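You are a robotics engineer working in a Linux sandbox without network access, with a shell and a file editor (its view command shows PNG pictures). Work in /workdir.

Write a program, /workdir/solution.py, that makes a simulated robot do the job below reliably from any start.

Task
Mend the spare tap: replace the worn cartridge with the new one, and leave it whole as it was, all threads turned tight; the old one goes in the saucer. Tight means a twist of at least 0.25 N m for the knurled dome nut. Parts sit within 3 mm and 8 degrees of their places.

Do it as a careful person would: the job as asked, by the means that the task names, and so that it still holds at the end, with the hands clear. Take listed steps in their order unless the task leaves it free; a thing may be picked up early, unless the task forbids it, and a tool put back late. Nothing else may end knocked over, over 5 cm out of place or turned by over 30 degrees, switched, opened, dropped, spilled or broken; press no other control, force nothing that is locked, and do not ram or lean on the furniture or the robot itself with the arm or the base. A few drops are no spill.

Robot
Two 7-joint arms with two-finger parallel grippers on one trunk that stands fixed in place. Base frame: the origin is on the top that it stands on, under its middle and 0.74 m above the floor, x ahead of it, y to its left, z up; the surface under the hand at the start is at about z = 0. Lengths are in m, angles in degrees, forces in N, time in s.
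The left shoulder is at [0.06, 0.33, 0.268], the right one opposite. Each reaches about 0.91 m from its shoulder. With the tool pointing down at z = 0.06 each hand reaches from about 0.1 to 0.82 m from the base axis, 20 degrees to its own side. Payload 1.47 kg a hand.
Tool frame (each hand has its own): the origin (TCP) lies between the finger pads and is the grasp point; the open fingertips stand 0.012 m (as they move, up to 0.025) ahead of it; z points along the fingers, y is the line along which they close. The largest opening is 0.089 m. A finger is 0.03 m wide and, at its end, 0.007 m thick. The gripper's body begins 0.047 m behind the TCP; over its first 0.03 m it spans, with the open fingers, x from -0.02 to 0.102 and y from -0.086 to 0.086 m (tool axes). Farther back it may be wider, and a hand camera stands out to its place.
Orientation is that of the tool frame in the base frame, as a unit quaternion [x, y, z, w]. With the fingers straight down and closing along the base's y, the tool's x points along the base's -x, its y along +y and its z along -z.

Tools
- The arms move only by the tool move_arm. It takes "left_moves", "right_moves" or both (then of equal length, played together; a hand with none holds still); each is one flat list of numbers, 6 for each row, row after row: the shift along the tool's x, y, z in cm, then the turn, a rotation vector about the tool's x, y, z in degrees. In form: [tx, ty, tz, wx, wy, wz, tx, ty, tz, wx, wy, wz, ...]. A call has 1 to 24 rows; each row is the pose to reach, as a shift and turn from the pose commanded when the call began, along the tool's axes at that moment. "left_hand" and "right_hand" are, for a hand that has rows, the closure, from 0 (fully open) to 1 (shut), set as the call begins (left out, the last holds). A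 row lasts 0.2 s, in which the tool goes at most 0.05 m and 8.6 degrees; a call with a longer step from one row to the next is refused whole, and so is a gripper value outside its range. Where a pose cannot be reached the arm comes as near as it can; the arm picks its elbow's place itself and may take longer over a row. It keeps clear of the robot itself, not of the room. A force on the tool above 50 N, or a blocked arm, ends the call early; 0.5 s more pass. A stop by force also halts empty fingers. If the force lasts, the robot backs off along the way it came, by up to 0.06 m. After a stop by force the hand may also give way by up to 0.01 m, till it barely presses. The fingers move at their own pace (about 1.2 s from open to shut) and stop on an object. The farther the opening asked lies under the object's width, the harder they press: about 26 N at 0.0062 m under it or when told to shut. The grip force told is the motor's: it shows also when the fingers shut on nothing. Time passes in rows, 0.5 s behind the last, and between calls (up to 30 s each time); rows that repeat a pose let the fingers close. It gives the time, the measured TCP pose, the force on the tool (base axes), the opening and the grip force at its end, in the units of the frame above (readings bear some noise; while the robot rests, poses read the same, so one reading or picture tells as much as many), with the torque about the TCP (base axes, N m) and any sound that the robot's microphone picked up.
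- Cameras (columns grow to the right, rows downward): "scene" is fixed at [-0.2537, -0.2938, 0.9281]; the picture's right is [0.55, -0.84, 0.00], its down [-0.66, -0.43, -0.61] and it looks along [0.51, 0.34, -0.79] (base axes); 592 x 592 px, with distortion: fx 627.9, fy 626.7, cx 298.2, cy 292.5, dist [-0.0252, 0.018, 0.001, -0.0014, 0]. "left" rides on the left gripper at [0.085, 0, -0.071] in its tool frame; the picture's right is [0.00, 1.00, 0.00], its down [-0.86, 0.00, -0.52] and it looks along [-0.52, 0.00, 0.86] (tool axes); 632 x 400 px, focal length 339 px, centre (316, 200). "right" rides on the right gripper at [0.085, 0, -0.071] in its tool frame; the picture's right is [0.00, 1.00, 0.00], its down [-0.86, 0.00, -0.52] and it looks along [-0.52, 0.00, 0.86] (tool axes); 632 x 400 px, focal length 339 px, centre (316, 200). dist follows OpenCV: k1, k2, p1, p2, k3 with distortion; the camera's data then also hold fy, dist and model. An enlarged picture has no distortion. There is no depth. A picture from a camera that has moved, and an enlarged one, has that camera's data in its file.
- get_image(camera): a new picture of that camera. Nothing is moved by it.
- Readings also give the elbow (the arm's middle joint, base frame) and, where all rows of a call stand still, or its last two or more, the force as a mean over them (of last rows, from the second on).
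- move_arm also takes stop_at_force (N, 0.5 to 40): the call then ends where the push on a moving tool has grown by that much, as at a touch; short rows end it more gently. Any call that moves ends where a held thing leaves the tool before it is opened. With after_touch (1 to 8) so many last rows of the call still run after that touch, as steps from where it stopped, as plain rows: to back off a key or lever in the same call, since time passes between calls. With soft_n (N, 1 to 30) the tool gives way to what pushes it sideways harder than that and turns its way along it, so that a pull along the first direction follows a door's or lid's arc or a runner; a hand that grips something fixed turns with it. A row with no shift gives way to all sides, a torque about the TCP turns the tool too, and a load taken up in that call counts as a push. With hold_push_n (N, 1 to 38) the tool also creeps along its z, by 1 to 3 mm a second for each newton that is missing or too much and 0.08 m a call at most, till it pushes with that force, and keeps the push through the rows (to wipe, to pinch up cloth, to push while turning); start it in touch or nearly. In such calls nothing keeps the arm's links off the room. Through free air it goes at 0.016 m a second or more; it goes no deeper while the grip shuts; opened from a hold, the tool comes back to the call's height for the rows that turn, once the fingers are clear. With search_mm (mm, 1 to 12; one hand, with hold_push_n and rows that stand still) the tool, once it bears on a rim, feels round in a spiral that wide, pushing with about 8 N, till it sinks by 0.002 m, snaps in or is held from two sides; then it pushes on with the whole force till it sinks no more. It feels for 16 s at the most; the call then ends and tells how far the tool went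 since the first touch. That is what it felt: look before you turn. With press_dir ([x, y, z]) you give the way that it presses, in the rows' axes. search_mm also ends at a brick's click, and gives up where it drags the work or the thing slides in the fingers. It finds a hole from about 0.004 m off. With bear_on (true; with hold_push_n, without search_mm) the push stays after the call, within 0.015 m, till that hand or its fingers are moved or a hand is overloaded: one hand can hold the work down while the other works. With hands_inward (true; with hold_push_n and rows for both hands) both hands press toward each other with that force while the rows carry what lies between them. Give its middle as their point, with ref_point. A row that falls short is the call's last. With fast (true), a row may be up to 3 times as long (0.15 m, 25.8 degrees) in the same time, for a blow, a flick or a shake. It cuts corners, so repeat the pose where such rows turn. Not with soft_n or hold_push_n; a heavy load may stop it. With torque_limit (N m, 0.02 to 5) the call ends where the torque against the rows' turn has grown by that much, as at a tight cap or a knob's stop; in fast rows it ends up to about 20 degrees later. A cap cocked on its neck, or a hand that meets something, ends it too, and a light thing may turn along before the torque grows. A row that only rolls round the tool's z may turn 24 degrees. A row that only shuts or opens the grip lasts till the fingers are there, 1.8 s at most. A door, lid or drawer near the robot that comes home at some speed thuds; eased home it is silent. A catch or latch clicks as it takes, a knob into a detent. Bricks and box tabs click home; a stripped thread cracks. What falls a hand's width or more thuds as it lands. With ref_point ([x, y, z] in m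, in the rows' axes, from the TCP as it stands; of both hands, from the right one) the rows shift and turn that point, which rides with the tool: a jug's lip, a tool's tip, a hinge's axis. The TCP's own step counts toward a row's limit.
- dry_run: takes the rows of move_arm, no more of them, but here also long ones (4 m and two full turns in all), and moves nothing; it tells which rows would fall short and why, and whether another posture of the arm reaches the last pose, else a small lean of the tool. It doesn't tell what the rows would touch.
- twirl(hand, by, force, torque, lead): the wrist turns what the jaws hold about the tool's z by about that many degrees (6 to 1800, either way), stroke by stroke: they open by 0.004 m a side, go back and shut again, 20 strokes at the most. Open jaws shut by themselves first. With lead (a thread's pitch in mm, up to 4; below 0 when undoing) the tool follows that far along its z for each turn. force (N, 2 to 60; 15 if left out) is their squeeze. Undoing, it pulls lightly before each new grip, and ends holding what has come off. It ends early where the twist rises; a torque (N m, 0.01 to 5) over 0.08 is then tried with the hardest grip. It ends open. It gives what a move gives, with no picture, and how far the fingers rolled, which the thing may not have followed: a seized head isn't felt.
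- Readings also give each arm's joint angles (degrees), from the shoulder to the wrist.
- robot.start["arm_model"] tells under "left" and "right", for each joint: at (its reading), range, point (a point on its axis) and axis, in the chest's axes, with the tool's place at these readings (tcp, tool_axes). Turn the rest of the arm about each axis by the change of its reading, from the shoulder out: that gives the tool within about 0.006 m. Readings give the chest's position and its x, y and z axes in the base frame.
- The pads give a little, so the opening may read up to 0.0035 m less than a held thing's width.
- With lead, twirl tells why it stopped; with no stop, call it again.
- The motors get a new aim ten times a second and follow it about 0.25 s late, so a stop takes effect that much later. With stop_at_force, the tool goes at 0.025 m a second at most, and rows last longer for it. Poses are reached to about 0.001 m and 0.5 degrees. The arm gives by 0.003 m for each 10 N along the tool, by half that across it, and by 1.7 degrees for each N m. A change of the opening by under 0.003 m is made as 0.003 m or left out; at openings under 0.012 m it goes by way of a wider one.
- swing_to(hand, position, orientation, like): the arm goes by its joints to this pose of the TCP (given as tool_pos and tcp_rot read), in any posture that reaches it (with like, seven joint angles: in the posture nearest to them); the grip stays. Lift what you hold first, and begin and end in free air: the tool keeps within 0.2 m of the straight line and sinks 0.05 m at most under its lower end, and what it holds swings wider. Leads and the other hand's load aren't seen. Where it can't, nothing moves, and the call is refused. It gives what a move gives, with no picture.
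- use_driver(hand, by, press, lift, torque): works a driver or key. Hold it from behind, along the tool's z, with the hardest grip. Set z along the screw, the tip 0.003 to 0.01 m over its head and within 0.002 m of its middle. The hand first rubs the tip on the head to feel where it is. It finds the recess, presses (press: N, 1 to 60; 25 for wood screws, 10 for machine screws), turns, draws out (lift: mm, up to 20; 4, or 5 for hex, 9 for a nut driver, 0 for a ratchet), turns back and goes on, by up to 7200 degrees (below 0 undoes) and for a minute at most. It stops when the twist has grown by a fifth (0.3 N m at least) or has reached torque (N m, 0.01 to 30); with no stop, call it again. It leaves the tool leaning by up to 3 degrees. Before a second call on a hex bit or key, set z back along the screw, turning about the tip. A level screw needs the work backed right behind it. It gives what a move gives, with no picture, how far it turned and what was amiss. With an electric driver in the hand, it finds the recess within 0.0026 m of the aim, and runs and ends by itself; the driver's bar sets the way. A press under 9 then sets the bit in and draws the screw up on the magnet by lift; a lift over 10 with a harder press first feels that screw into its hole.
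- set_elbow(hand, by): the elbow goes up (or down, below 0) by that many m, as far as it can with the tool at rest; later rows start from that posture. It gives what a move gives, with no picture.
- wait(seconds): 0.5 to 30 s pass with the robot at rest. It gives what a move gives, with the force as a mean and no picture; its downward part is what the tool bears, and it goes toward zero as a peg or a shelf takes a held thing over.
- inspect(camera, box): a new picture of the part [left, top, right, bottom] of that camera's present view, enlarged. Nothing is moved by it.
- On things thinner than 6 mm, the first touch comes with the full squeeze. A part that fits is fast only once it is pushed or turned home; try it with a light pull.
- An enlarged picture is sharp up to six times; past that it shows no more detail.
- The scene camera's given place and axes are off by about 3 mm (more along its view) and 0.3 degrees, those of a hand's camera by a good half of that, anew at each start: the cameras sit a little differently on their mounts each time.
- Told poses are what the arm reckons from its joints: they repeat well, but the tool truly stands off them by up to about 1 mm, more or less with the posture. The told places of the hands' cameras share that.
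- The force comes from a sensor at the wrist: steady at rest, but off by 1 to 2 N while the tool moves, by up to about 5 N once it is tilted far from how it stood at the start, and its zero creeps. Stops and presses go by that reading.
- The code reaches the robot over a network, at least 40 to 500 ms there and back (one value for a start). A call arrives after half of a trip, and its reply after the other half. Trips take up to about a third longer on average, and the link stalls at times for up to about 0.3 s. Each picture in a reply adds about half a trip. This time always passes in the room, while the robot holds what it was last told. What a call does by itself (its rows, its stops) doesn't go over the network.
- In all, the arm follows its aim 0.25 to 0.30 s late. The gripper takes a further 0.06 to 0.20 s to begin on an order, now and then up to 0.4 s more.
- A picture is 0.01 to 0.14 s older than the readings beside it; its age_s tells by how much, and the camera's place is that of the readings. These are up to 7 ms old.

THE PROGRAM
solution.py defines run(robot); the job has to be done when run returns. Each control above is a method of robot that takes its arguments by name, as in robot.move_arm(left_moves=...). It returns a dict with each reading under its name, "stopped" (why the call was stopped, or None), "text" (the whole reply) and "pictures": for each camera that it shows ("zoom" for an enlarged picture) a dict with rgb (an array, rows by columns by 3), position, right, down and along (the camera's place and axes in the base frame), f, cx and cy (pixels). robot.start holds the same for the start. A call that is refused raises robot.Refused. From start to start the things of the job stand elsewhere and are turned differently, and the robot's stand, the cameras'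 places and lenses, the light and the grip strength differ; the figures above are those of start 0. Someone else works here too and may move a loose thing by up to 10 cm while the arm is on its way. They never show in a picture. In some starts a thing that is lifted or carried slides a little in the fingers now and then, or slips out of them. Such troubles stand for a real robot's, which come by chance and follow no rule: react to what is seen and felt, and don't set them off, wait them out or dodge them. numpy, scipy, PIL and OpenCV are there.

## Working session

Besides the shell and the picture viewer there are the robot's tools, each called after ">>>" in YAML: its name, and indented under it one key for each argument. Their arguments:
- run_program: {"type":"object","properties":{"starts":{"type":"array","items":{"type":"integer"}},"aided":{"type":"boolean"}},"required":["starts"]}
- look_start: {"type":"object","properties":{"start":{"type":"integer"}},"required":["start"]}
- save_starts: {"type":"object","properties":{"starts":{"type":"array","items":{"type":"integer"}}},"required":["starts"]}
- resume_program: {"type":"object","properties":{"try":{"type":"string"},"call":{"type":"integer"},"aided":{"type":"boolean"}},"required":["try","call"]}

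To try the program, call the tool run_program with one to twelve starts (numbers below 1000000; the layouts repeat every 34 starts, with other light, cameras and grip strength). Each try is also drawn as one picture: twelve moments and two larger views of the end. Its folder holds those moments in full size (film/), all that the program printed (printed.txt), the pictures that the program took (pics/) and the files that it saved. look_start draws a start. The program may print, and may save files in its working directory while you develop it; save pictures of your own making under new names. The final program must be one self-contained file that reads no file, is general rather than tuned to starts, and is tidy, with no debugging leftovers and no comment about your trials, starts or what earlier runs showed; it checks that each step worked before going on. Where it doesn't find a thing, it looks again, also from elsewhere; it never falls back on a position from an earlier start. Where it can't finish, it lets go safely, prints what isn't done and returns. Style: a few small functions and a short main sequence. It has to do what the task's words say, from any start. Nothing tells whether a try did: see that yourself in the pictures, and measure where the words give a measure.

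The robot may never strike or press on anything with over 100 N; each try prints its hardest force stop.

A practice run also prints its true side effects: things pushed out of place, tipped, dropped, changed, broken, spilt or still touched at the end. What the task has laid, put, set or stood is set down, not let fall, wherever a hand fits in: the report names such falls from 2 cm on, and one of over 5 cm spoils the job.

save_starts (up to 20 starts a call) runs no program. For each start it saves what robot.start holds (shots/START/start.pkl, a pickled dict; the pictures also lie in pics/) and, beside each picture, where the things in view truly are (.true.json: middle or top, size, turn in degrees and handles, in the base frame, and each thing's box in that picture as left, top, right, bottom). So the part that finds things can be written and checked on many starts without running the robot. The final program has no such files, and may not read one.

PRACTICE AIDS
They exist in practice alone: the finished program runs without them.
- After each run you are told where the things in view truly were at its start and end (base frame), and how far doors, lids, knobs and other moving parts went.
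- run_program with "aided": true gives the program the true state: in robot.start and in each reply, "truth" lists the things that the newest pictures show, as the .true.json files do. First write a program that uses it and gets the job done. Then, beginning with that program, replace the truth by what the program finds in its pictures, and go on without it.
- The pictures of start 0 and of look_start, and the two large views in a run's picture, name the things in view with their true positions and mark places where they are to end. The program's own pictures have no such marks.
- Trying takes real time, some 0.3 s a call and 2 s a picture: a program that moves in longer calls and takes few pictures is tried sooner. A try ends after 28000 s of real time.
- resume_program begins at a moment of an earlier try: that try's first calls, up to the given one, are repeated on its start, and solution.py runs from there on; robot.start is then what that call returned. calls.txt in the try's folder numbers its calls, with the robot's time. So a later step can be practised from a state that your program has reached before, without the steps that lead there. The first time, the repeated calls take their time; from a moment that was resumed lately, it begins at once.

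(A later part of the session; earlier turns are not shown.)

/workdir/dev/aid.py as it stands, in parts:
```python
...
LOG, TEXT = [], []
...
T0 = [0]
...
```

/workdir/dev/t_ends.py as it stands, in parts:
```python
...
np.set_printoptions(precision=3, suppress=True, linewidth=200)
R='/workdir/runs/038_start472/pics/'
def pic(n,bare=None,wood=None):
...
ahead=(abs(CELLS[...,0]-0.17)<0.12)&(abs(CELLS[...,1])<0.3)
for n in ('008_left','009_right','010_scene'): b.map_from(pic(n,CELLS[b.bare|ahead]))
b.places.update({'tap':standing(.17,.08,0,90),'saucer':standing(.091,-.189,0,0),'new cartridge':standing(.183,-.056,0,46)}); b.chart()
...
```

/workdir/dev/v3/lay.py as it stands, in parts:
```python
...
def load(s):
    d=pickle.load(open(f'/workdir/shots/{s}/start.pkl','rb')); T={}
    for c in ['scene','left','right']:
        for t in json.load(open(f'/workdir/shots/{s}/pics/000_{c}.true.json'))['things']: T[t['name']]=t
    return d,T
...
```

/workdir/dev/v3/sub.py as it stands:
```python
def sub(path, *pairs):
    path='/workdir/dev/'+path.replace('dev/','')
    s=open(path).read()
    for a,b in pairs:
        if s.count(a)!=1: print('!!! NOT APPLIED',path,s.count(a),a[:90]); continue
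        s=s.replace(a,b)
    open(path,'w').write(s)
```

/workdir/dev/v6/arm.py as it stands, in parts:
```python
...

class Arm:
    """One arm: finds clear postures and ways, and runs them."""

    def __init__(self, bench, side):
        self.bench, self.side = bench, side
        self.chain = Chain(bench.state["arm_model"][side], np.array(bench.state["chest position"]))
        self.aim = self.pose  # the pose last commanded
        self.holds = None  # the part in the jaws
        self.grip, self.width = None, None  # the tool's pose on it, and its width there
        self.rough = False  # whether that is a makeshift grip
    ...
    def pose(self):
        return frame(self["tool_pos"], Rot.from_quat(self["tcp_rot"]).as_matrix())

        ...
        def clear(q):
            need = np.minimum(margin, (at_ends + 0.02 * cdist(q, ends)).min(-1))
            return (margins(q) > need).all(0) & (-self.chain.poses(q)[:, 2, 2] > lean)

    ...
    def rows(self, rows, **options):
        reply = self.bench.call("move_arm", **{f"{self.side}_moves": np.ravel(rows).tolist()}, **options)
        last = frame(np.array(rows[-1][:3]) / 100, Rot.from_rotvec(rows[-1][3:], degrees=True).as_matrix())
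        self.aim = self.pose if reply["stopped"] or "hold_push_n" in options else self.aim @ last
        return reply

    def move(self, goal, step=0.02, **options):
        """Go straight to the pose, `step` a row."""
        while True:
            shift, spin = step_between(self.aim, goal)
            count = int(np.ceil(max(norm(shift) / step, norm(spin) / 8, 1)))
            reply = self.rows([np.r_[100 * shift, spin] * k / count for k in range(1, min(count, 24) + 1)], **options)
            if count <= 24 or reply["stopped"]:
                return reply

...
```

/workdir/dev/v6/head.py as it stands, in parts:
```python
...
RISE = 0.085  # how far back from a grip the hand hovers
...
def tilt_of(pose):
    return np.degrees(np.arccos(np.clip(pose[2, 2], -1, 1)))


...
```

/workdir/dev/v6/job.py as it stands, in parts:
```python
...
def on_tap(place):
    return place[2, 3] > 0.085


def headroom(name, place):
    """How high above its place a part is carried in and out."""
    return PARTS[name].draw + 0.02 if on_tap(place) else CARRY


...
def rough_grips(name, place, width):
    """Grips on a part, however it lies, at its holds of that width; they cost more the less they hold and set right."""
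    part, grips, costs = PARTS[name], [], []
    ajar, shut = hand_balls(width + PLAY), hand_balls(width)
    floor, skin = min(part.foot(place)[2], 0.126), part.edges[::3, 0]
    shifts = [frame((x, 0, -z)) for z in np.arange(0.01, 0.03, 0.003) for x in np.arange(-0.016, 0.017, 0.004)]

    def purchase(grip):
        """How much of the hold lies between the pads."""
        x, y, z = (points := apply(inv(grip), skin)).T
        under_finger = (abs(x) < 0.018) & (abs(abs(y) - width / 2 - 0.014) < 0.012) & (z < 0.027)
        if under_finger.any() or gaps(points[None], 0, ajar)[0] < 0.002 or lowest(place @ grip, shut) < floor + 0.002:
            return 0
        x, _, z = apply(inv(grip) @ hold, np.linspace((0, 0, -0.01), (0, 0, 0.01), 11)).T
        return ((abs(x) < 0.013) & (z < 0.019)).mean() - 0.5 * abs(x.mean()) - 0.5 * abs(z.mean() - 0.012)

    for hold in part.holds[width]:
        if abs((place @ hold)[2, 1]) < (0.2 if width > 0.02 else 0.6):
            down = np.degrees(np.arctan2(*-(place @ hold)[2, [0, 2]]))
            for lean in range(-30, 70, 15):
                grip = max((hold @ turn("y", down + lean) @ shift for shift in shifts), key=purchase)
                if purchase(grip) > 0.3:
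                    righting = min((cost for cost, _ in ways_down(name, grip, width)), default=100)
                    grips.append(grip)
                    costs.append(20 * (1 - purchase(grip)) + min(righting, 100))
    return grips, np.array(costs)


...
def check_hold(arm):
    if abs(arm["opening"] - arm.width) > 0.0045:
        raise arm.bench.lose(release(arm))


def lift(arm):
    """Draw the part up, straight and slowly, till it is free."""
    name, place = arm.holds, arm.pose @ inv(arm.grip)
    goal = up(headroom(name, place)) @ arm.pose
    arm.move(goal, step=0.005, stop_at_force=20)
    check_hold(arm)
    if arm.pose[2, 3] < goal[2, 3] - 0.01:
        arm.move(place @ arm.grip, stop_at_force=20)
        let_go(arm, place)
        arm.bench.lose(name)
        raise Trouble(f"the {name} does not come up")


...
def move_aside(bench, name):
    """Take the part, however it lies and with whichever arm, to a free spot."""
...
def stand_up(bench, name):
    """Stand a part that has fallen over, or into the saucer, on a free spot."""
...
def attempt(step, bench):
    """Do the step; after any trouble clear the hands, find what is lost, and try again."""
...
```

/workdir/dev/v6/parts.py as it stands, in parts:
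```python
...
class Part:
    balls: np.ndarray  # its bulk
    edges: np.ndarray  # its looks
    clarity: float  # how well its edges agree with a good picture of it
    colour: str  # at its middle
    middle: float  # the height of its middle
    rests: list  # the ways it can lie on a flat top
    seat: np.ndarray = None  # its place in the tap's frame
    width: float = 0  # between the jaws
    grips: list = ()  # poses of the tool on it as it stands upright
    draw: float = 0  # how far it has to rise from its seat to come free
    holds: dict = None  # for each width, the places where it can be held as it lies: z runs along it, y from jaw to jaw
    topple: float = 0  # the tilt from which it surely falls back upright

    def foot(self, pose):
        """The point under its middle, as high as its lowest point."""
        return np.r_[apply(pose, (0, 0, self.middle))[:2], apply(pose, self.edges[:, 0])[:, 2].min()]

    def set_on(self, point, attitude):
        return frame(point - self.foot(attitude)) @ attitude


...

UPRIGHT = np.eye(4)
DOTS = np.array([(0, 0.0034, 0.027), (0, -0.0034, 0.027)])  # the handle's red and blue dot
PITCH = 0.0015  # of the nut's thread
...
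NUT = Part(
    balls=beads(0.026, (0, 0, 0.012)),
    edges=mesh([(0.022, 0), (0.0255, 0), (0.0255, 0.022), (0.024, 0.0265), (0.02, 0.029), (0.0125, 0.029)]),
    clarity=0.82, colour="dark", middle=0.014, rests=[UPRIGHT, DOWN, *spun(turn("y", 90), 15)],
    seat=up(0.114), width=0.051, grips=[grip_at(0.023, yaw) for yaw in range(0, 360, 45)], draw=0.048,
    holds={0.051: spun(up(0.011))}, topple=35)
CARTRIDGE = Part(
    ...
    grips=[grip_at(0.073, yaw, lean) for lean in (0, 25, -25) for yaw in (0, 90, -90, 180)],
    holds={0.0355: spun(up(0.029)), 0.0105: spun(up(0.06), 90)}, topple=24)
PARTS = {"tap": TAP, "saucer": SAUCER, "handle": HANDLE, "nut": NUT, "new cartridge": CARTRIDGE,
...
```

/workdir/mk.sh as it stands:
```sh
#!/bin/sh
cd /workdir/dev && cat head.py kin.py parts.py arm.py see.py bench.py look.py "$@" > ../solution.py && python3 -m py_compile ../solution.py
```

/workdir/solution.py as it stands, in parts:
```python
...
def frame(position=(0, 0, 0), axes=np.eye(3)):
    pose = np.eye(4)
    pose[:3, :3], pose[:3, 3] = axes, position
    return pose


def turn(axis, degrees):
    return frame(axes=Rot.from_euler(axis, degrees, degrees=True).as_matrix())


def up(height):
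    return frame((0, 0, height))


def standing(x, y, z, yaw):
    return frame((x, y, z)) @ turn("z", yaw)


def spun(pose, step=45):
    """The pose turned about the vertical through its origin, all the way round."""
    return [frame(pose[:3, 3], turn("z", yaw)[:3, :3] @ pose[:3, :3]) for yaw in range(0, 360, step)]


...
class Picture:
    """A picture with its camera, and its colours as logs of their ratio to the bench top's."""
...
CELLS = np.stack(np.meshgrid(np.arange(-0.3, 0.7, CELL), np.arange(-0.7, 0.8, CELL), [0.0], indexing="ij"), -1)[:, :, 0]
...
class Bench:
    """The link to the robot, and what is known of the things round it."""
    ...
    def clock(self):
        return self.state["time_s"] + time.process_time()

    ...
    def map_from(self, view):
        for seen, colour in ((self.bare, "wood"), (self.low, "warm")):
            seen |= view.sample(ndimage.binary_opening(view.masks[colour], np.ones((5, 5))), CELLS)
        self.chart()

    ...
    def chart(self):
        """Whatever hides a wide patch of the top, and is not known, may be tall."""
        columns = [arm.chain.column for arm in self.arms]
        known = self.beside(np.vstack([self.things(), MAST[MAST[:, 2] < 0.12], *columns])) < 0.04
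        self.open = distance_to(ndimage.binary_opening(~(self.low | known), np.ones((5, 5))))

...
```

```bash
cd /workdir/dev && cat tumble.py && python3 - <<'E'
from sub import sub
sub('parts.py',
('''    topple: float = 0  # the tilt from which it surely falls back upright
''','''    length: float = 0  # the width of its holds from end to end, a last resort where it has rolled against something
    topple: float = 0  # the tilt from which it surely falls back upright
'''),
('''UPRIGHT = np.eye(4)
''','''def end_to_end(x, z):
    return [frame((x, 0, z)) @ turn("x", way) for way in (90, -90)]


UPRIGHT = np.eye(4)
'''),
('''holds={0.051: spun(up(0.011))}, topple=35)''','''holds={0.051: spun(up(0.011)), 0.029: end_to_end(0.012, 0.0145)}, length=0.029, topple=35)'''),
('''holds={0.0355: spun(up(0.029)), 0.0105: spun(up(0.06), 90)}, topple=24)''',
 '''holds={0.0355: spun(up(0.029)), 0.0105: spun(up(0.06), 90), 0.065: end_to_end(0, 0.0325)}, length=0.065, topple=24)'''))
sub('job.py',
('''costs.append(20 * (1 - purchase(grip)) + min(righting, 100))''','''costs.append(20 * (1 - purchase(grip)) + min(righting, 100) + 60 * (width == part.length))'''))
E
cat > from472.py <<'E'

# ---- dev only: go on from the end of 038_start472
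import json
def run(robot):
    T0[0] = time.time()
    bench = Bench(robot)
    bench.deadline = bench.clock() + 600
    ahead = (abs(CELLS[..., 0] - 0.17) < 0.12) & (abs(CELLS[..., 1]) < 0.3)
    for d in SURVEY:
        d = dict(d, rgb=cv2.imdecode(np.frombuffer(base64.b64decode(d["png"]), np.uint8), 1)[:, :, ::-1])
        bench.map_from(Picture(d, np.eye(4), CELLS[bench.bare | ahead]))
    bench.places.update({'tap': standing(.17, .08, 0, 90), 'saucer': standing(.091, -.189, 0, 0), 'new cartridge': standing(.183, -.056, 0, 46)}); bench.chart()
    bench.places.update({'nut': standing(.41, .45, 0, 0), 'handle': standing(.391, .31, 0, 149)})
    bench.lost['worn cartridge'] = np.array([.04, -.056, 0])
    bench.main = bench.arms[1]
    try:
        print(attempt(put_the_worn_cartridge_in_the_saucer, bench))
    except Exception:
        print(traceback.format_exc()[-600:])
    open('log.txt', 'w').write('\n'.join(TEXT))
E
python3 - <<'E'
import json,base64,cv2
out=[]
for n in ('008_left','009_right','010_scene'):
    p='/workdir/runs/038_start472/pics/'+n
    d=json.load(open(p+'.json')); d['png']=base64.b64encode(cv2.imencode('.jpg',cv2.imread(p+'.png'),[1,90])[1]).decode(); out.append(d)
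open('/workdir/dev/from472.py','a').write('import base64\nSURVEY = '+repr(out)+'\n')
E
cd /workdir && ./mk.sh job.py aid.py from472.py && ls -la solution.py
```

```text
# ---- dev only: tumbles a part on purpose, to practise standing it up
def drill(robot):
    bench = Bench(robot); rng = np.random.default_rng(int(robot.start['pictures']['scene']['f'] * 1000))
    name = rng.choice(NAMES)
    attempt(find_the_things, bench)
    attempt(take_off_the_handle, bench) if name == 'handle' else None
    if name == 'nut': attempt(take_off_the_handle, bench), attempt(take_off_the_nut, bench)
    if name == 'new cartridge': bench.lose(name)
    def throw(bench):
        arm = fetch(bench, name)
        spots = [s for s, _ in islice(bench.free_spots([arm]), 6)]; spot = spots[rng.integers(len(spots))]
        lean = turn('x', rng.choice([-1, 1]) * rng.uniform(55, 100)) @ turn('y', rng.uniform(-25, 25))
        arm.approach([standing(*spot[:2], 0.13, yaw) @ DOWN @ lean for yaw in range(0, 360, 30)], 0.05, rise=0)
        note('DROP', name, arm.pose[:3, 3]); arm.jaws(WIDE); bench.lose(release(arm))
    def mend_the_fall(bench):
        stand_up(bench, name)
    for k in range(8):
        if not attempt(throw, bench) or not attempt(mend_the_fall, bench): break
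        print('stood up', k, 'at', bench.state['time_s'])
_run = drill
NAMES = ['handle'] * 5 + ['nut', 'new cartridge']
-rw-r--r-- 1 agent agent 273006 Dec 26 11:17 solution.py
```

>>> resume_program:
  try: "038_start472"
  call: 161
  aided: true

```text
start 472: the program ran to its end; ended at 798 s after 407 calls; force stops 0; side effects: none; picture: runs/039_start472/film.png
truly, at the start (base frame, m): new cartridge middle [0.183, -0.056, 0.033], turned 136.0 degrees; knurled dome nut middle [0.17, 0.08, 0.128], turned -90.0 degrees; tap handle middle [0.17, 0.115, 0.165], turned -90.0 degrees; scrap tray top [0.091, -0.189, 0.004], turned -102.0 degrees; leaflet middle [0.42, -0.028, 0.133], turned -99.0 degrees
truly, at the end (base frame, m): new cartridge middle [0.183, -0.056, 0.033], turned 136.0 degrees; knurled dome nut middle [0.41, 0.45, 0.015], turned 50.0 degrees; tap handle middle [0.361, 0.328, 0.021], turned -31.0 degrees; worn cartridge middle [0.036, -0.063, 0.017], turned 146.0 degrees; scrap tray top [0.091, -0.189, 0.004], turned -102.0 degrees; leaflet middle [0.42, -0.028, 0.133], turned -99.0 degrees; saucer middle [0.091, -0.189, 0.012], turned -102.0 degrees
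Trying to put the worn cartridge in the saucer: the worn cartridge does not come up.
Trying to put the worn cartridge in the saucer: the worn cartridge does not come up.
Trying to put the worn cartridge in the saucer: the worn cartridge does not come up.
Trying to put the worn cartridge in the saucer: the worn cartridge does not come up.
Trying to put the worn cartridge in the saucer: the worn cartridge does not come up.
Trying to put the worn cartridge in the saucer: the time is up.
False
```

```bash
cd /workdir; grep -n -A14 "## take_hold" runs/039_start472/log.txt | cut -c1-330 | sed -n '1,5p'; grep -n -B6 -A8 "## lift" runs/039_start472/log.txt | cut -c1-400 | sed -n '1,34p'; grep examined runs/039_start472/log.txt | cut -c1-200
```

```text
101:## take_hold:worn cartridge
102-68 336.1 move_arm l {'left_hand': 0.0674157303370786} p [ 0.1869 -0.0084  0.3005] yaw -94.9 F [0.  0.1 0.2] Tz 0.0 o 0.0827 g 0.0 q [ 68 -23   1 128   0  75 -26]  
103-  route left 1 legs; room [[0.059, 0.022], [0.115, 0.063]] 0.2 s
104-69 339.7 swing_to l  p [ 0.0858 -0.0822  0.1024] yaw 145.7 F [-0.1 -0.8  0.4] Tz -0.06 o 0.0827 g 0.1 q [  67   15    8  121   21   67 -150]  
105-70 dry_run  take_hold:worn cartridge every row is in reach
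109-     locate worn cartridge 1 1.43@0.03,-0.08/93
110-   measured worn cartridge [ 0.026 -0.082  0.019] tilt 93 yaw 61 err [1.7 2.1 0.3] true tilt 90 yaw 60
111-73 343.2 move_arm l {'stop_at_force': 12} p [ 0.0707 -0.0737  0.0722] yaw 145.8 F [ 0.  -0.8  0.4] Tz -0.06 o 0.0827 g 0.1 q [  68   17   10  124   23   62 -150]  
112-74 345.9 move_arm l {'stop_at_force': 8} p [ 0.0475 -0.0615  0.0284] yaw 145.8 F [-0.1 -0.9  0.6] Tz -0.07 o 0.0827 g 0.0 q [  69   20   12  129   25   53 -151]  
113-75 348.0 move_arm l {'left_hand': 1.0} p [ 0.0478 -0.0619  0.0288] yaw 145.8 F [-0.1 -0.7  0.5] Tz -0.06 o 0.0659 g 27.2 q [  69   20   12  129   24   53 -151]  
114-   gripped  worn cartridge w 0.065 o 0.0659 lean 30 at [-0.002 -0.001  0.032] ways [(45, 90), (45, 90)]
115:## lift:
116-76 349.5 move_arm l {'stop_at_force': 20} p [ 0.0483 -0.0621  0.0353] yaw 145.9 F [-0.2 -0.8 -0.2] Tz -0.07 o 0.0659 g 27.4 q [  69   19   12  129   24   54 -151]  left hand out of reach, approached as far as the arm can: row 3 (row 3: the arm would meet the robot's body; short by 0.008 m and 0.0 degrees)
117-77 351.2 move_arm l {'stop_at_force': 20} p [ 0.0483 -0.0631  0.028 ] yaw 145.5 F [-0.1 -0.7 -0.3] Tz -0.06 o 0.0659 g 26.6 q [  68   21   12  128   24   53 -152] STOP stopped in row 2 (left hand): the force on the tool changed by as much as was asked; the c 
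118-78 352.5 move_arm l {'left_hand': 0.0674157303370786} p [ 0.0486 -0.0616  0.0283] yaw 146.0 F [ 0.  -1.   0.1] Tz -0.07 o 0.0827 g 0.0 q [  68   20   12  129   25   53 -151]  
119-79 354.3 move_arm l  p [ 0.0871 -0.0798  0.1021] yaw 146.5 F [-0.3 -0.8  0.4] Tz -0.07 o 0.0827 g 0.1 q [  64   15   11  122   21   66 -150]  
120-## trouble the worn cartridge does not come up
121-## trouble the worn cartridge does not come up
122-## trouble the worn cartridge does not come up
123-## trouble the worn cartridge does not come up
--
234-     locate worn cartridge 1 1.42@0.02,-0.08/91
235-   measured worn cartridge [ 0.023 -0.082  0.018] tilt 91 yaw 58 err [2.1 2.7 0.3] true tilt 90 yaw 59
236-152 449.0 move_arm l {'stop_at_force': 12} p [ 0.0676 -0.0745  0.0721] yaw 147.7 F [ 0.  -0.8  0.6] Tz -0.05 o 0.0827 g 0.0 q [  69   17    9  124   22   62 -148]  
237-153 451.8 move_arm l {'stop_at_force': 8} p [ 0.0461 -0.0618  0.0286] yaw 147.7 F [ 0.1 -0.9  0.5] Tz -0.06 o 0.0827 g 0.1 q [  70   20   11  128   24   54 -149]  
238-154 453.9 move_arm l {'left_hand': 1.0} p [ 0.0464 -0.0618  0.0289] yaw 147.8 F [ 0.2 -0.8  0.7] Tz -0.06 o 0.0651 g 27.1 q [  70   20   11  128   24   54 -149]  
239-   gripped  worn cartridge w 0.065 o 0.0651 lean 30 at [-0.001 -0.001  0.033] ways [(45, 90), (45, 90)]
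240:## lift:
241-155 455.1 move_arm l {'stop_at_force': 20} p [ 0.0456 -0.0627  0.0298] yaw 147.8 F [ 0.  -0.8  0. ] Tz -0.06 o 0.0651 g 26.8 q [  70   20   11  128   24   54 -149]  left hand out of reach, approached as far as the arm can: row 2 (row 2: the arm would meet the robot's body; short by 0.008 m and 0.0 degrees)
242-156 456.6 move_arm l {'stop_at_force': 20} p [ 0.0457 -0.0637  0.0286] yaw 147.4 F [ 0.1 -1.1  0.6] Tz -0.06 o 0.0651 g 26.8 q [  69   21   12  128   24   54 -149] STOP stopped in row 1 (left hand): the force on the tool changed by as much as was asked; the c 
243-157 458.0 move_arm l {'left_hand': 0.0674157303370786} p [ 0.0465 -0.0626  0.0284] yaw 147.4 F [ 0.  -0.9  0.4] Tz -0.06 o 0.0831 g 0.1 q [  69   21   12  128   24   54 -149]  
244-158 459.7 move_arm l  p [ 0.0843 -0.0819  0.1022] yaw 147.4 F [-0.1 -1.   0.1] Tz -0.07 o 0.0831 g 0.1 q [  66   15   11  121   20   67 -148]  
245-## trouble the worn cartridge does not come up
246-## trouble the worn cartridge does not come up
247-## trouble the worn cartridge does not come up
248-## trouble the worn cartridge does not come up
--
357-     locate worn cartridge 1 1.35@0.02,-0.08/92
358-   measured worn cartridge [ 0.023 -0.083  0.019] tilt 92 yaw 58 err [2.2 2.5 0.3] true tilt 90 yaw 59
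   examined worn cartridge [ 0.04 -0.06  0.  ] 0.73 [ 0.023 -0.085  0.019] tilt 93 yaw 56 err [ 1.7 -2.4  0.4] true tilt 90 yaw 60 2 s
   examined worn cartridge [ 0.04 -0.07  0.  ] 0.75 [ 0.025 -0.086  0.019] tilt 93 yaw 57 err [ 2.5 -2.9  0.3] true tilt 90 yaw 60 2 s
   examined worn cartridge [ 0.34 -0.18  0.  ] 0.00 None true ([0.04, -0.056, 0.017], 90) 2 s
   examined worn cartridge [0.2  0.12 0.05] 0.00 None true ([0.04, -0.056, 0.017], 90) 2 s
   examined worn cartridge [ 0.04 -0.07 -0.  ] 0.78 [ 0.024 -0.087  0.019] tilt 93 yaw 58 err [ 2.9 -2.5  0.3] true tilt 90 yaw 59 1 s
   examined worn cartridge [ 0.04 -0.07  0.  ] 0.80 [ 0.024 -0.087  0.018] tilt 91 yaw 58 err [ 2.7 -2.5  0.3] true tilt 90 yaw 59 2 s
   examined worn cartridge [0.21 0.13 0.05] 0.00 None true ([0.038, -0.057, 0.017], 90) 2 s
   examined worn cartridge [0.17 0.08 0.14] 0.77 [0.16  0.07  0.135] tilt 149 yaw 50 err [132.4 139.9  90.5] true tilt 90 yaw 59 2 s
   examined worn cartridge [ 0.04 -0.07  0.  ] 0.76 [ 0.022 -0.087  0.019] tilt 93 yaw 56 err [ 2.1 -2.6  0.4] true tilt 90 yaw 59 1 s
   examined worn cartridge [ 0.04 -0.07  0.  ] 0.77 [ 0.023 -0.088  0.019] tilt 92 yaw 57 err [ 2.7 -2.4  0.3] true tilt 90 yaw 59 1 s
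   examined worn cartridge [0.21 0.13 0.04] 0.00 None true ([0.038, -0.058, 0.017], 90) 1 s
   examined worn cartridge [ 0.13 -0.26  0.  ] 0.00 None true ([0.038, -0.058, 0.017], 90) 2 s
   examined worn cartridge [ 0.03 -0.07  0.  ] 0.80 [ 0.021 -0.088  0.019] tilt 92 yaw 55 err [ 1.6 -2.3  0.3] true tilt 90 yaw 58 1 s
   examined worn cartridge [ 0.03 -0.07  0.  ] 0.74 [ 0.02  -0.087  0.021] tilt 96 yaw 52 err [ 1.8 -2.2  0.5] true tilt 90 yaw 58 1 s
   examined worn cartridge [0.2  0.13 0.04] 0.00 None true ([0.038, -0.059, 0.017], 90) 1 s
   examined worn cartridge [0.1  0.05 0.  ] 0.00 None true ([0.038, -0.059, 0.017], 90) 1 s
   examined worn cartridge [ 0.03 -0.07 -0.  ] 0.90 [ 0.02  -0.091  0.018] tilt 92 yaw 56 err [ 0.5 -3.1  0.3] true tilt 90 yaw 56 1 s
   examined worn cartridge [ 0.03 -0.07 -0.  ] 0.82 [ 0.018 -0.091  0.018] tilt 91 yaw 53 err [ 1.1 -2.3  0.2] true tilt 90 yaw 56 1 s
   examined worn cartridge [ 0.03 -0.07  0.  ] 0.80 [ 0.019 -0.092  0.017] tilt 88 yaw -125 err [ 2.1 -2.4  1.1] true tilt 90 yaw 56 1 s
   examined worn cartridge [0.21 0.13 0.05] 0.00 None true ([0.036, -0.063, 0.017], 90) 1 s
```

```bash
cd /workdir && grep -h "out of reach" runs/02[6-9]_*/log.txt | sed -E 's/.*(out of reach.*)/\1/' | cut -c1-170 | sed -E 's/row [0-9]+/row N/g' | sort | uniq -c | sort -rn | head; grep -c "out of reach" runs/02[6-9]_*/log.txt | grep -v ":0"; cd dev && python3 - <<'E'
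from sub import sub
sub('arm.py',
('''        self.aim = self.pose if reply["stopped"] or "hold_push_n" in options else self.aim @ last
''','''        self.aim = self.pose if cut_short(reply) or "hold_push_n" in options else self.aim @ last
'''),
('''            if count <= 24 or reply["stopped"]:
''','''            if count <= 24 or cut_short(reply):
'''),
('''class Arm:
''','''def cut_short(reply):
    return reply["stopped"] or "out of reach" in reply["text"]


class Arm:
'''))
sub('job.py',
('''def lift(arm):
    """Draw the part up, straight and slowly, till it is free."""
    name, place = arm.holds, arm.pose @ inv(arm.grip)
    goal = up(headroom(name, place)) @ arm.pose
    arm.move(goal, step=0.005, stop_at_force=20)
    check_hold(arm)
    if arm.pose[2, 3] < goal[2, 3] - 0.01:
        arm.move(place @ arm.grip, stop_at_force=20)
''','''def rises_to(arm, height):
    arm.move(up(height - arm.pose[2, 3]) @ arm.pose, step=0.005, stop_at_force=20)
    check_hold(arm)
    return arm.pose[2, 3] > height - 0.01


def lift(arm):
    """Draw the part up, straight and slowly, till it is free; from under an overhang, back out with it first."""
    name, start, place = arm.holds, arm.pose, arm.pose @ inv(arm.grip)
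    height = start[2, 3] + headroom(name, place)
    free = rises_to(arm, height)
    if not free and not on_tap(place):
        arm.move(start @ up(-RISE), step=0.005, stop_at_force=20)
        free = rises_to(arm, height)
    if not free:
        arm.move(start, stop_at_force=8)
'''))
s=open('from472.py').read()
s=s.replace('bench.clock() + 600','bench.clock() + 620').replace('''        print(attempt(put_the_worn_cartridge_in_the_saucer, bench))
''','''        print(attempt(put_the_worn_cartridge_in_the_saucer, bench), bench.state["time_s"])
        global ways_down, rough_grips
        _w, _r = ways_down, rough_grips
        ways_down = lambda *a: sorted(((abs(tilt_of(p) - 90), p) for c, p in _w(*a) if 80 < tilt_of(p) < 100), key=lambda w: w[0])
        bench.tries = 1
        move_aside(bench, "nut"); print("laid", tilt_of(bench.places["nut"]), bench.state["time_s"])
        ways_down = _w
        def rough_grips(name, place, width):
            global rough_grips
            g, c = _r(name, place, width)
            return g, c - 120 * (width == NUT.length)
        move_aside(bench, "nut"); print("by its faces", tilt_of(bench.places["nut"]), bench.state["time_s"])
        rough_grips = _r
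        stand_up(bench, "nut"); print("stood", tilt_of(bench.places["nut"]), bench.state["time_s"])
''')
open('from472.py','w').write(s)
E
cd /workdir && ./mk.sh job.py aid.py from472.py
```

```text
      1 out of reach, approached as far as the arm can: row N (row N: the arm would meet the other arm; short by 0.016 m and 0.0 degrees)
      1 out of reach, approached as far as the arm can: row N (row N: the arm would meet the other arm; short by 0.004 m and 0.0 degrees)
runs/029_start405/log.txt:2
```

>>> resume_program:
  try: "038_start472"
  call: 161
  aided: true

```text
start 472: the program ran to its end; ended at 712 s after 310 calls; force stops 0; side effects: none; picture: runs/040_start472/film.png
truly, at the start (base frame, m): new cartridge middle [0.183, -0.056, 0.033], turned 136.0 degrees; knurled dome nut middle [0.17, 0.08, 0.128], turned -90.0 degrees; tap handle middle [0.17, 0.115, 0.165], turned -90.0 degrees; scrap tray top [0.091, -0.189, 0.004], turned -102.0 degrees; leaflet middle [0.42, -0.028, 0.133], turned -99.0 degrees
truly, at the end (base frame, m): new cartridge middle [0.183, -0.056, 0.033], turned 136.0 degrees; knurled dome nut middle [0.154, 0.432, 0.015], turned 83.0 degrees; tap handle middle [0.361, 0.328, 0.021], turned -31.0 degrees; worn cartridge middle [0.092, -0.191, 0.037], turned 45.0 degrees; scrap tray top [0.091, -0.189, 0.004], turned -102.0 degrees
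Trying to put the worn cartridge in the saucer: the worn cartridge is not where it should be.
True 668.1
 (most recent call last):
  File "solution.py", line 1637, in run
    move_aside(bench, "nut"); print("laid", tilt_of(bench.places["nut"]), bench.state["time_s"])
    ~~~~~~~~~~^^^^^^^^^^^^^^
  File "solution.py", line 1558, in inner
    try: return fn(*a, **k)
                ~~^^^^^^^^^
  File "solution.py", line 1252, in move_aside
    put_aside(arm)
    ~~~~~~~~~^^^^^
  File "solution.py", line 1558, in inner
    try: return fn(*a, **k)
                ~~^^^^^^^^^
  File "solution.py", line 1241, in put_aside
    raise bench.lose(name)
<run_path>.Trouble: the nut is not where it should be
```

```bash
cd /workdir; grep -nE "^## |gripped|examined|out of reach|STOP|REFUSED" runs/040_start472/log.txt | cut -c1-250 | uniq | tail -70
```

```text
59:## put_the_worn_cartridge_in_the_saucer:
60:## fetch:worn cartridge
61:## stand_up:worn cartridge
62:## move_aside:worn cartridge
63:## take_hold:worn cartridge
76:   gripped  worn cartridge w 0.065 o 0.0651 lean 30 at [-0.002 -0.001  0.032] ways [(45, 90), (45, 90)]
77:## lift:
78:50 321.3 move_arm l {'stop_at_force': 20} p [ 0.0479 -0.0624  0.0322] yaw 149.0 F [ 0.  -0.7  0.1] Tz -0.05 o 0.0651 g 4.0 q [  74   20    7  128   25   56 -148]  left hand out of reach, approached as far as the arm can: row 2 (row 2: the arm woul
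81:## put_aside:
83:## carry_over:
102:70 353.6 move_arm l {'stop_at_force': 3} p [0.3047 0.5414 0.0351] yaw -30.0 F [-0.2 -0.2  0.5] Tz 0.0 o 0.0651 g 27.0 q [-35  -3  -6 159  -1  24 -70] STOP stopped in row 4 (left hand): the force on the tool changed by as much as was asked; the c 
105:## search:worn cartridge
106:## examine:worn cartridge
126:   examined worn cartridge [0.32 0.57 0.  ] 0.75 [0.3   0.53  0.017] tilt 88 yaw -121 err [ 9.8 17.4  1.1] true tilt 90 yaw -120 2 s
142:## examine:worn cartridge
161:   examined worn cartridge [0.31 0.55 0.  ] 0.72 [0.32  0.564 0.017] tilt 88 yaw 58 err [-4.2 -3.8  1. ] true tilt 90 yaw -120 2 s
162:## examine:worn cartridge
180:   examined worn cartridge [0.44 0.49 0.  ] 0.00 None true ([0.307, 0.54, 0.017], 90) 2 s
181:## examine:worn cartridge
203:   examined worn cartridge [0.26 0.68 0.  ] 0.00 None true ([0.307, 0.54, 0.017], 90) 2 s
204:## move_aside:worn cartridge
205:## take_hold:worn cartridge
219:   gripped  worn cartridge w 0.0355 o 0.0343 lean 15 at [-0.002 -0.     0.028] ways [(19, 23), (21, 18)]
220:## lift:
222:## put_aside:
224:## carry_over:
231:158 482.4 move_arm l {'stop_at_force': 6} p [0.2739 0.4934 0.0554] yaw 119.9 F [ 0.7 -1.8  1.9] Tz -0.04 o 0.0343 g 28.3 q [  4   2 -10 156 -52  61 157] STOP stopped in row 4 (left hand): the force on the tool changed by as much as was asked; the
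234:## search:worn cartridge
235:## examine:worn cartridge
253:   examined worn cartridge [0.27 0.49 0.  ] 0.76 [0.248 0.555 0.024] tilt 101 yaw -67 err [-0.1 -2.6  2. ] true tilt 90 yaw -60 1 s
269:## examine:worn cartridge
288:   examined worn cartridge [0.26 0.54 0.  ] 0.80 [0.247 0.554 0.02 ] tilt 94 yaw -64 err [ 1.5 -3.2  1.5] true tilt 90 yaw -60 2 s
289:## examine:worn cartridge
308:   examined worn cartridge [0.43 0.49 0.  ] 0.00 None true ([0.26, 0.528, 0.016], 90) 2 s
309:## examine:worn cartridge
327:   examined worn cartridge [0.17 0.08 0.14] 0.73 [0.158 0.069 0.134] tilt 145 yaw 49 err [ -89.7 -445.1   91.7] true tilt 90 yaw -60 2 s
328:## move_aside:worn cartridge
329:## take_hold:worn cartridge
343:   gripped  worn cartridge w 0.0355 o 0.0347 lean 45 at [-0.001 -0.     0.023] ways [(10, 20), (11, 15)]
344:## lift:
346:## put_aside:
348:## carry_over:
355:241 600.1 move_arm l {'stop_at_force': 6} p [0.2761 0.5031 0.0712] yaw 29.9 F [-0.9 -0.7  5.1] Tz -0.05 o 0.0238 g 27.9 q [-21   4 -15 140  -2  66  -5] STOP stopped in row 4 (left hand): the force on the tool changed by as much as was asked; the 
356:## trouble the worn cartridge is not where it should be
357:## trouble the worn cartridge is not where it should be
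358:## trouble the worn cartridge is not where it should be
359:## trouble the worn cartridge is not where it should be
360:## trouble the worn cartridge is not where it should be
361:## clear_hands:
364:## search:worn cartridge
365:## examine:worn cartridge
384:   examined worn cartridge [0.27 0.5  0.  ] 0.88 [0.278 0.502 0.   ] tilt 0 yaw -36 err [-1.1 -1.3 -0.5] true tilt 0 yaw -115 2 s
385:## put_the_worn_cartridge_in_the_saucer:
386:## fetch:worn cartridge
387:## stand_up:worn cartridge
388:## take_hold:worn cartridge
401:## lift:
403:## carry_over:
427:286 665.0 move_arm l {'stop_at_force': 3} p [ 0.0907 -0.1897  0.08  ] yaw 44.9 F [0.1 0.1 0.7] Tz 0.0 o 0.0101 g 28.1 q [ 88  21  -2 116   1  43 131] STOP stopped in row 6 (left hand): the force on the tool changed by as much as was asked; the c 
440:## move_aside:nut
441:## take_hold:nut
456:   gripped  nut w 0.051 o 0.0515 lean 15 at [-0.006 -0.006  0.011] ways [(5, 85)]
457:## lift:
459:## put_aside:
461:## carry_over:
466:307 swing_to REFUSED swing_to was refused: it found no way there; nothing moved
467:## trouble the left arm cannot get there
468:308 708.4 move_arm l {'stop_at_force': 4} p [0.1686 0.3893 0.0389] yaw -42.9 F [0.2 0.8 1.9] Tz -0.02 o 0.0515 g 27.2 q [ -68   -7   11  166   20   62 -126] STOP stopped in row 24 (left hand): the force on the tool changed by as much as was asked
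471:## trouble the nut is not where it should be
472:## trouble the nut is not where it should be
```

View /workdir/runs/040_start472/film.png

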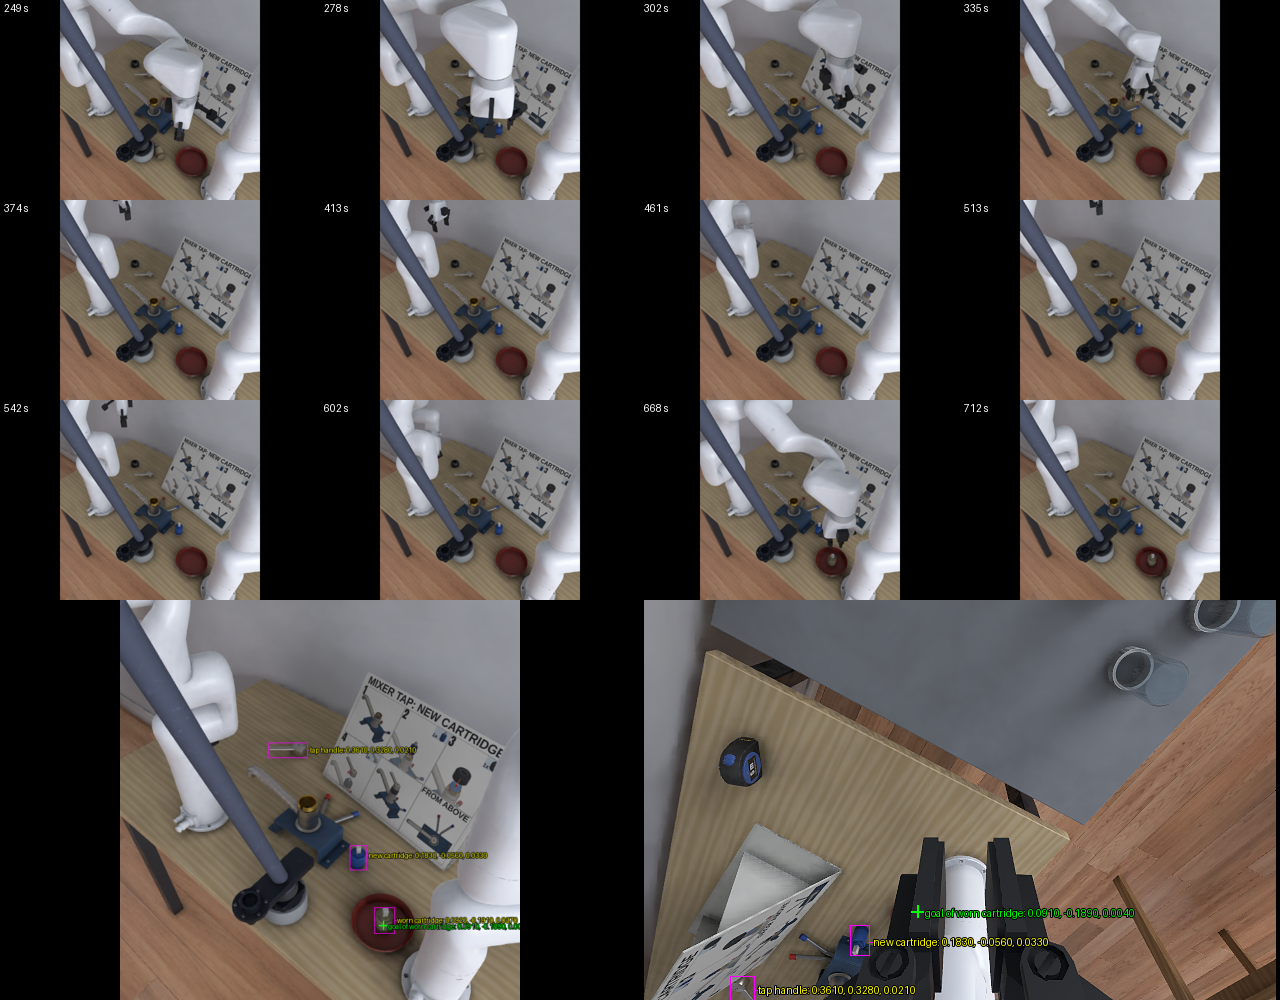

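```bash
cd /workdir/dev && python3 - <<'E'
s=open('from472.py').read()
s=s.replace('bench.clock() + 620','bench.clock() + 330')
s=s.replace('''        print(attempt(put_the_worn_cartridge_in_the_saucer, bench), bench.state["time_s"])
''','''        bench.lost.clear(); bench.places["worn cartridge"] = standing(.04, -.056, 0, 0)
''')
s=s.replace('''        bench.tries = 1
        move_aside(bench, "nut"); print("laid"''','''        def rough_grips(name, place, width):
            g, c = _r(name, place, width)
            return g, np.array([abs(180 - tilt_of(place @ x) - 45) + 99 * (k > 90) for x, k in zip(g, c)])
        bench.tries = 1
        move_aside(bench, "nut"); print("laid"''')
s=s.replace('''            global rough_grips
''','')
open('nut472.py','w').write(s)
E
cd /workdir && ./mk.sh job.py aid.py nut472.py
```

```text
(no output)
```

>>> resume_program:
  try: "038_start472"
  call: 161
  aided: true

```text
start 472: the program ran to its end; ended at 282 s after 13 calls; force stops 0; side effects: tap cartridge worn was dropped, not set down; picture: runs/041_start472/film.png
truly, at the start (base frame, m): new cartridge middle [0.183, -0.056, 0.033], turned 136.0 degrees; knurled dome nut middle [0.17, 0.08, 0.128], turned -90.0 degrees; tap handle middle [0.17, 0.115, 0.165], turned -90.0 degrees; scrap tray top [0.091, -0.189, 0.004], turned -102.0 degrees; leaflet middle [0.42, -0.028, 0.133], turned -99.0 degrees
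truly, at the end (base frame, m): new cartridge middle [0.183, -0.056, 0.033], turned 136.0 degrees; knurled dome nut middle [0.411, 0.449, 0.015], turned 48.0 degrees; tap handle middle [0.361, 0.328, 0.021], turned -31.0 degrees; worn cartridge middle [0.04, -0.056, 0.017], turned 150.0 degrees; scrap tray top [0.091, -0.189, 0.004], turned -102.0 degrees; leaflet middle [0.42, -0.028, 0.133], turned -99.0 degrees
 (most recent call last):
  File "solution.py", line 1640, in run
    move_aside(bench, "nut"); print("laid", tilt_of(bench.places["nut"]), bench.state["time_s"])
    ~~~~~~~~~~^^^^^^^^^^^^^^
  File "solution.py", line 1558, in inner
    try: return fn(*a, **k)
                ~~^^^^^^^^^
  File "solution.py", line 1252, in move_aside
    put_aside(arm)
    ~~~~~~~~~^^^^^
  File "solution.py", line 1558, in inner
    try: return fn(*a, **k)
                ~~^^^^^^^^^
  File "solution.py", line 1241, in put_aside
    raise bench.lose(name)
<run_path>.Trouble: the nut is not where it should be
```

```bash
cd /workdir; grep -nE "^## (move_aside|trouble|stand)|gripped|examined|out of reach|STOP|REFUSED" runs/041_start472/log.txt | cut -c1-230 | uniq | tail -40
```

```text
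1:## move_aside:nut
16:   gripped  nut w 0.051 o 0.0511 lean 45 at [0.    0.007 0.016] ways []
21:11 278.3 move_arm l {'stop_at_force': 4} p [0.4113 0.4468 0.0269] yaw 89.9 F [ 0.2 -1.6  1. ] Tz 0.06 o 0.0511 g 27.1 q [ 12  14 -10 146 -67  47 151] STOP stopped in row 21 (left hand): the force on the tool changed by as much 
24:## trouble the nut is not where it should be
25:## trouble the nut is not where it should be
```

```bash
cd /workdir/dev && python3 - <<'E'
s=open('nut472.py').read()
s=s.replace('abs(180 - tilt_of(place @ x) - 45) + 99 * (k > 90) for x, k in zip(g, c)','100 - 25 * len(ways_down(name, x, width)) for x in g')
s=s.replace('if 80 < tilt_of(p) < 100','if 74 < tilt_of(p) < 100')
open('nut472.py','w').write(s)
E
cd /workdir && ./mk.sh job.py aid.py nut472.py
```

```text
(no output)
```

>>> resume_program:
  try: "038_start472"
  call: 161
  aided: true

```text
start 472: the program ran to its end; ended at 252 s after 0 calls; force stops 0; side effects: tap cartridge worn was dropped, not set down; picture: runs/042_start472/film.png
truly, at the start (base frame, m): new cartridge middle [0.183, -0.056, 0.033], turned 136.0 degrees; knurled dome nut middle [0.17, 0.08, 0.128], turned -90.0 degrees; tap handle middle [0.17, 0.115, 0.165], turned -90.0 degrees; scrap tray top [0.091, -0.189, 0.004], turned -102.0 degrees; leaflet middle [0.42, -0.028, 0.133], turned -99.0 degrees
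truly, at the end (base frame, m): new cartridge middle [0.183, -0.056, 0.033], turned 136.0 degrees; knurled dome nut middle [0.41, 0.45, 0.015], turned 50.0 degrees; tap handle middle [0.361, 0.328, 0.021], turned -31.0 degrees; worn cartridge middle [0.04, -0.056, 0.017], turned 150.0 degrees; scrap tray top [0.091, -0.189, 0.004], turned -102.0 degrees; saucer middle [0.091, -0.189, 0.012], turned -102.0 degrees; leaflet middle [0.42, -0.028, 0.133], turned -99.0 degrees
) + 10 * (arm is not bench.main))
                                                        ~~~~^^^^^
  File "solution.py", line 1249, in <lambda>
    arm = best_arm(bench, lambda arm: best_grips(arm, name, rough=True)[0])
                                      ~~~~~~~~~~^^^^^^^^^^^^^^^^^^^^^^^
  File "solution.py", line 1114, in best_grips
    costs += effort(arm, grips, width, [place]) + RANDOM.uniform(0, 2 * rough + arm.bench.tries, len(grips))
numpy._core._exceptions._UFuncOutputCastingError: Cannot cast ufunc 'add' output from dtype('float64') to dtype('int64') with casting rule 'same_kind'
```

```bash
cd /workdir; grep -nE "^## (move_aside|trouble|stand)|gripped|examined|out of reach|STOP|REFUSED" runs/042_start472/log.txt | cut -c1-230 | uniq | tail -40
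```

```text
1:## move_aside:nut
```

```bash
cd /workdir && sed -i 's/100 - 25 \* len(ways_down/100.0 - 25 * len(ways_down/' dev/nut472.py && ./mk.sh job.py aid.py nut472.py
```

```text
(no output)
```

>>> resume_program:
  try: "038_start472"
  call: 161
  aided: true

```text
start 472: the program ran to its end; ended at 557 s after 204 calls; force stops 0; side effects: tap cartridge worn was dropped, not set down; picture: runs/043_start472/film.png
truly, at the start (base frame, m): new cartridge middle [0.183, -0.056, 0.033], turned 136.0 degrees; knurled dome nut middle [0.17, 0.08, 0.128], turned -90.0 degrees; tap handle middle [0.17, 0.115, 0.165], turned -90.0 degrees; scrap tray top [0.091, -0.189, 0.004], turned -102.0 degrees; leaflet middle [0.42, -0.028, 0.133], turned -99.0 degrees
truly, at the end (base frame, m): new cartridge middle [0.183, -0.056, 0.033], turned 136.0 degrees; knurled dome nut middle [0.238, -0.232, 0.015], turned -95.0 degrees; tap handle middle [0.361, 0.328, 0.021], turned -31.0 degrees; worn cartridge middle [0.04, -0.056, 0.017], turned 150.0 degrees; scrap tray top [0.091, -0.189, 0.004], turned -102.0 degrees
laid 83.23921407325192 458.1
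^^^^^^^^^^^^^^^^^^^^^^^^^^^^^^^^^^^
  File "solution.py", line 968, in look_round
    arm.approach(goals, WIDE, rise=0)
    ~~~~~~~~~~~~^^^^^^^^^^^^^^^^^^^^^
  File "solution.py", line 467, in approach
    if self.reaches(goals[k]):
       ~~~~~~~~~~~~^^^^^^^^^^
  File "solution.py", line 473, in reaches
    reply = self.bench.call("dry_run", **{f"{self.side}_moves": np.r_[100 * shift, spin].tolist()})
  File "solution.py", line 1512, in logged_call
    r = _call(self, control, **kw)
  File "solution.py", line 742, in call
    raise Trouble("the time is up")
<run_path>.Trouble: the time is up
```

```bash
cd /workdir; grep -nE "^## (move_aside|trouble|stand)|gripped|examined|out of reach|STOP|REFUSED" runs/043_start472/log.txt | cut -c1-230 | uniq | tail -40
```

```text
1:## move_aside:nut
17:   gripped  nut w 0.051 o 0.0515 lean 30 at [ 0.    -0.007  0.014] ways [(0, 90), (5, 85)]
42:30 309.7 move_arm l {'stop_at_force': 3} p [0.0488 0.2034 0.0297] yaw 30.0 F [ 1.1 -0.1  1.2] Tz 0.09 o 0.0507 g 25.7 q [135  14  -6 154 -18  70 174] STOP stopped in row 5 (left hand): the force on the tool changed by as much a
69:   examined nut [0.07 0.22 0.  ] 0.00 None true ([0.066, 0.213, 0.026], 90) 4 s
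107:   examined nut [0.07 0.21 0.  ] 0.00 None true ([0.066, 0.213, 0.026], 90) 1 s
128:   examined nut [0.13 0.11 0.05] 0.00 None true ([0.066, 0.213, 0.026], 90) 1 s
147:   examined nut [-0.11  0.41  0.  ] 0.00 None true ([0.066, 0.213, 0.026], 90) 2 s
167:   examined nut [0.17 0.08 0.14] 0.00 None true ([0.066, 0.213, 0.026], 90) 2 s
204:   examined nut [0.07 0.21 0.  ] 0.74 [0.076 0.223 0.025] tilt 83 yaw 32 err [-2.4  2.6  0.8] true tilt 90 yaw -60 2 s
205:## move_aside:nut
226:   gripped  nut w 0.029 o 0.0289 lean 17 at [0.01  0.    0.015] ways [(26, 35), (27, 30)]
246:177 511.2 move_arm r {'stop_at_force': 3} p [ 0.2424 -0.216   0.0439] yaw -150.0 F [-1.  -2.4 -2.1] Tz -0.27 o 0.0289 g 28.0 q [ -6   6  -2 158  46  66 104] STOP stopped in row 5 (right hand): the force on the tool changed by 
275:   examined nut [ 0.23 -0.21  0.  ] 0.80 [ 0.24 -0.23  0.  ] tilt 0 yaw -1 err [ 1.9  1.7 -0.5] true tilt 0 yaw -95 2 s
284:## trouble the time is up
285:## trouble the time is up
```

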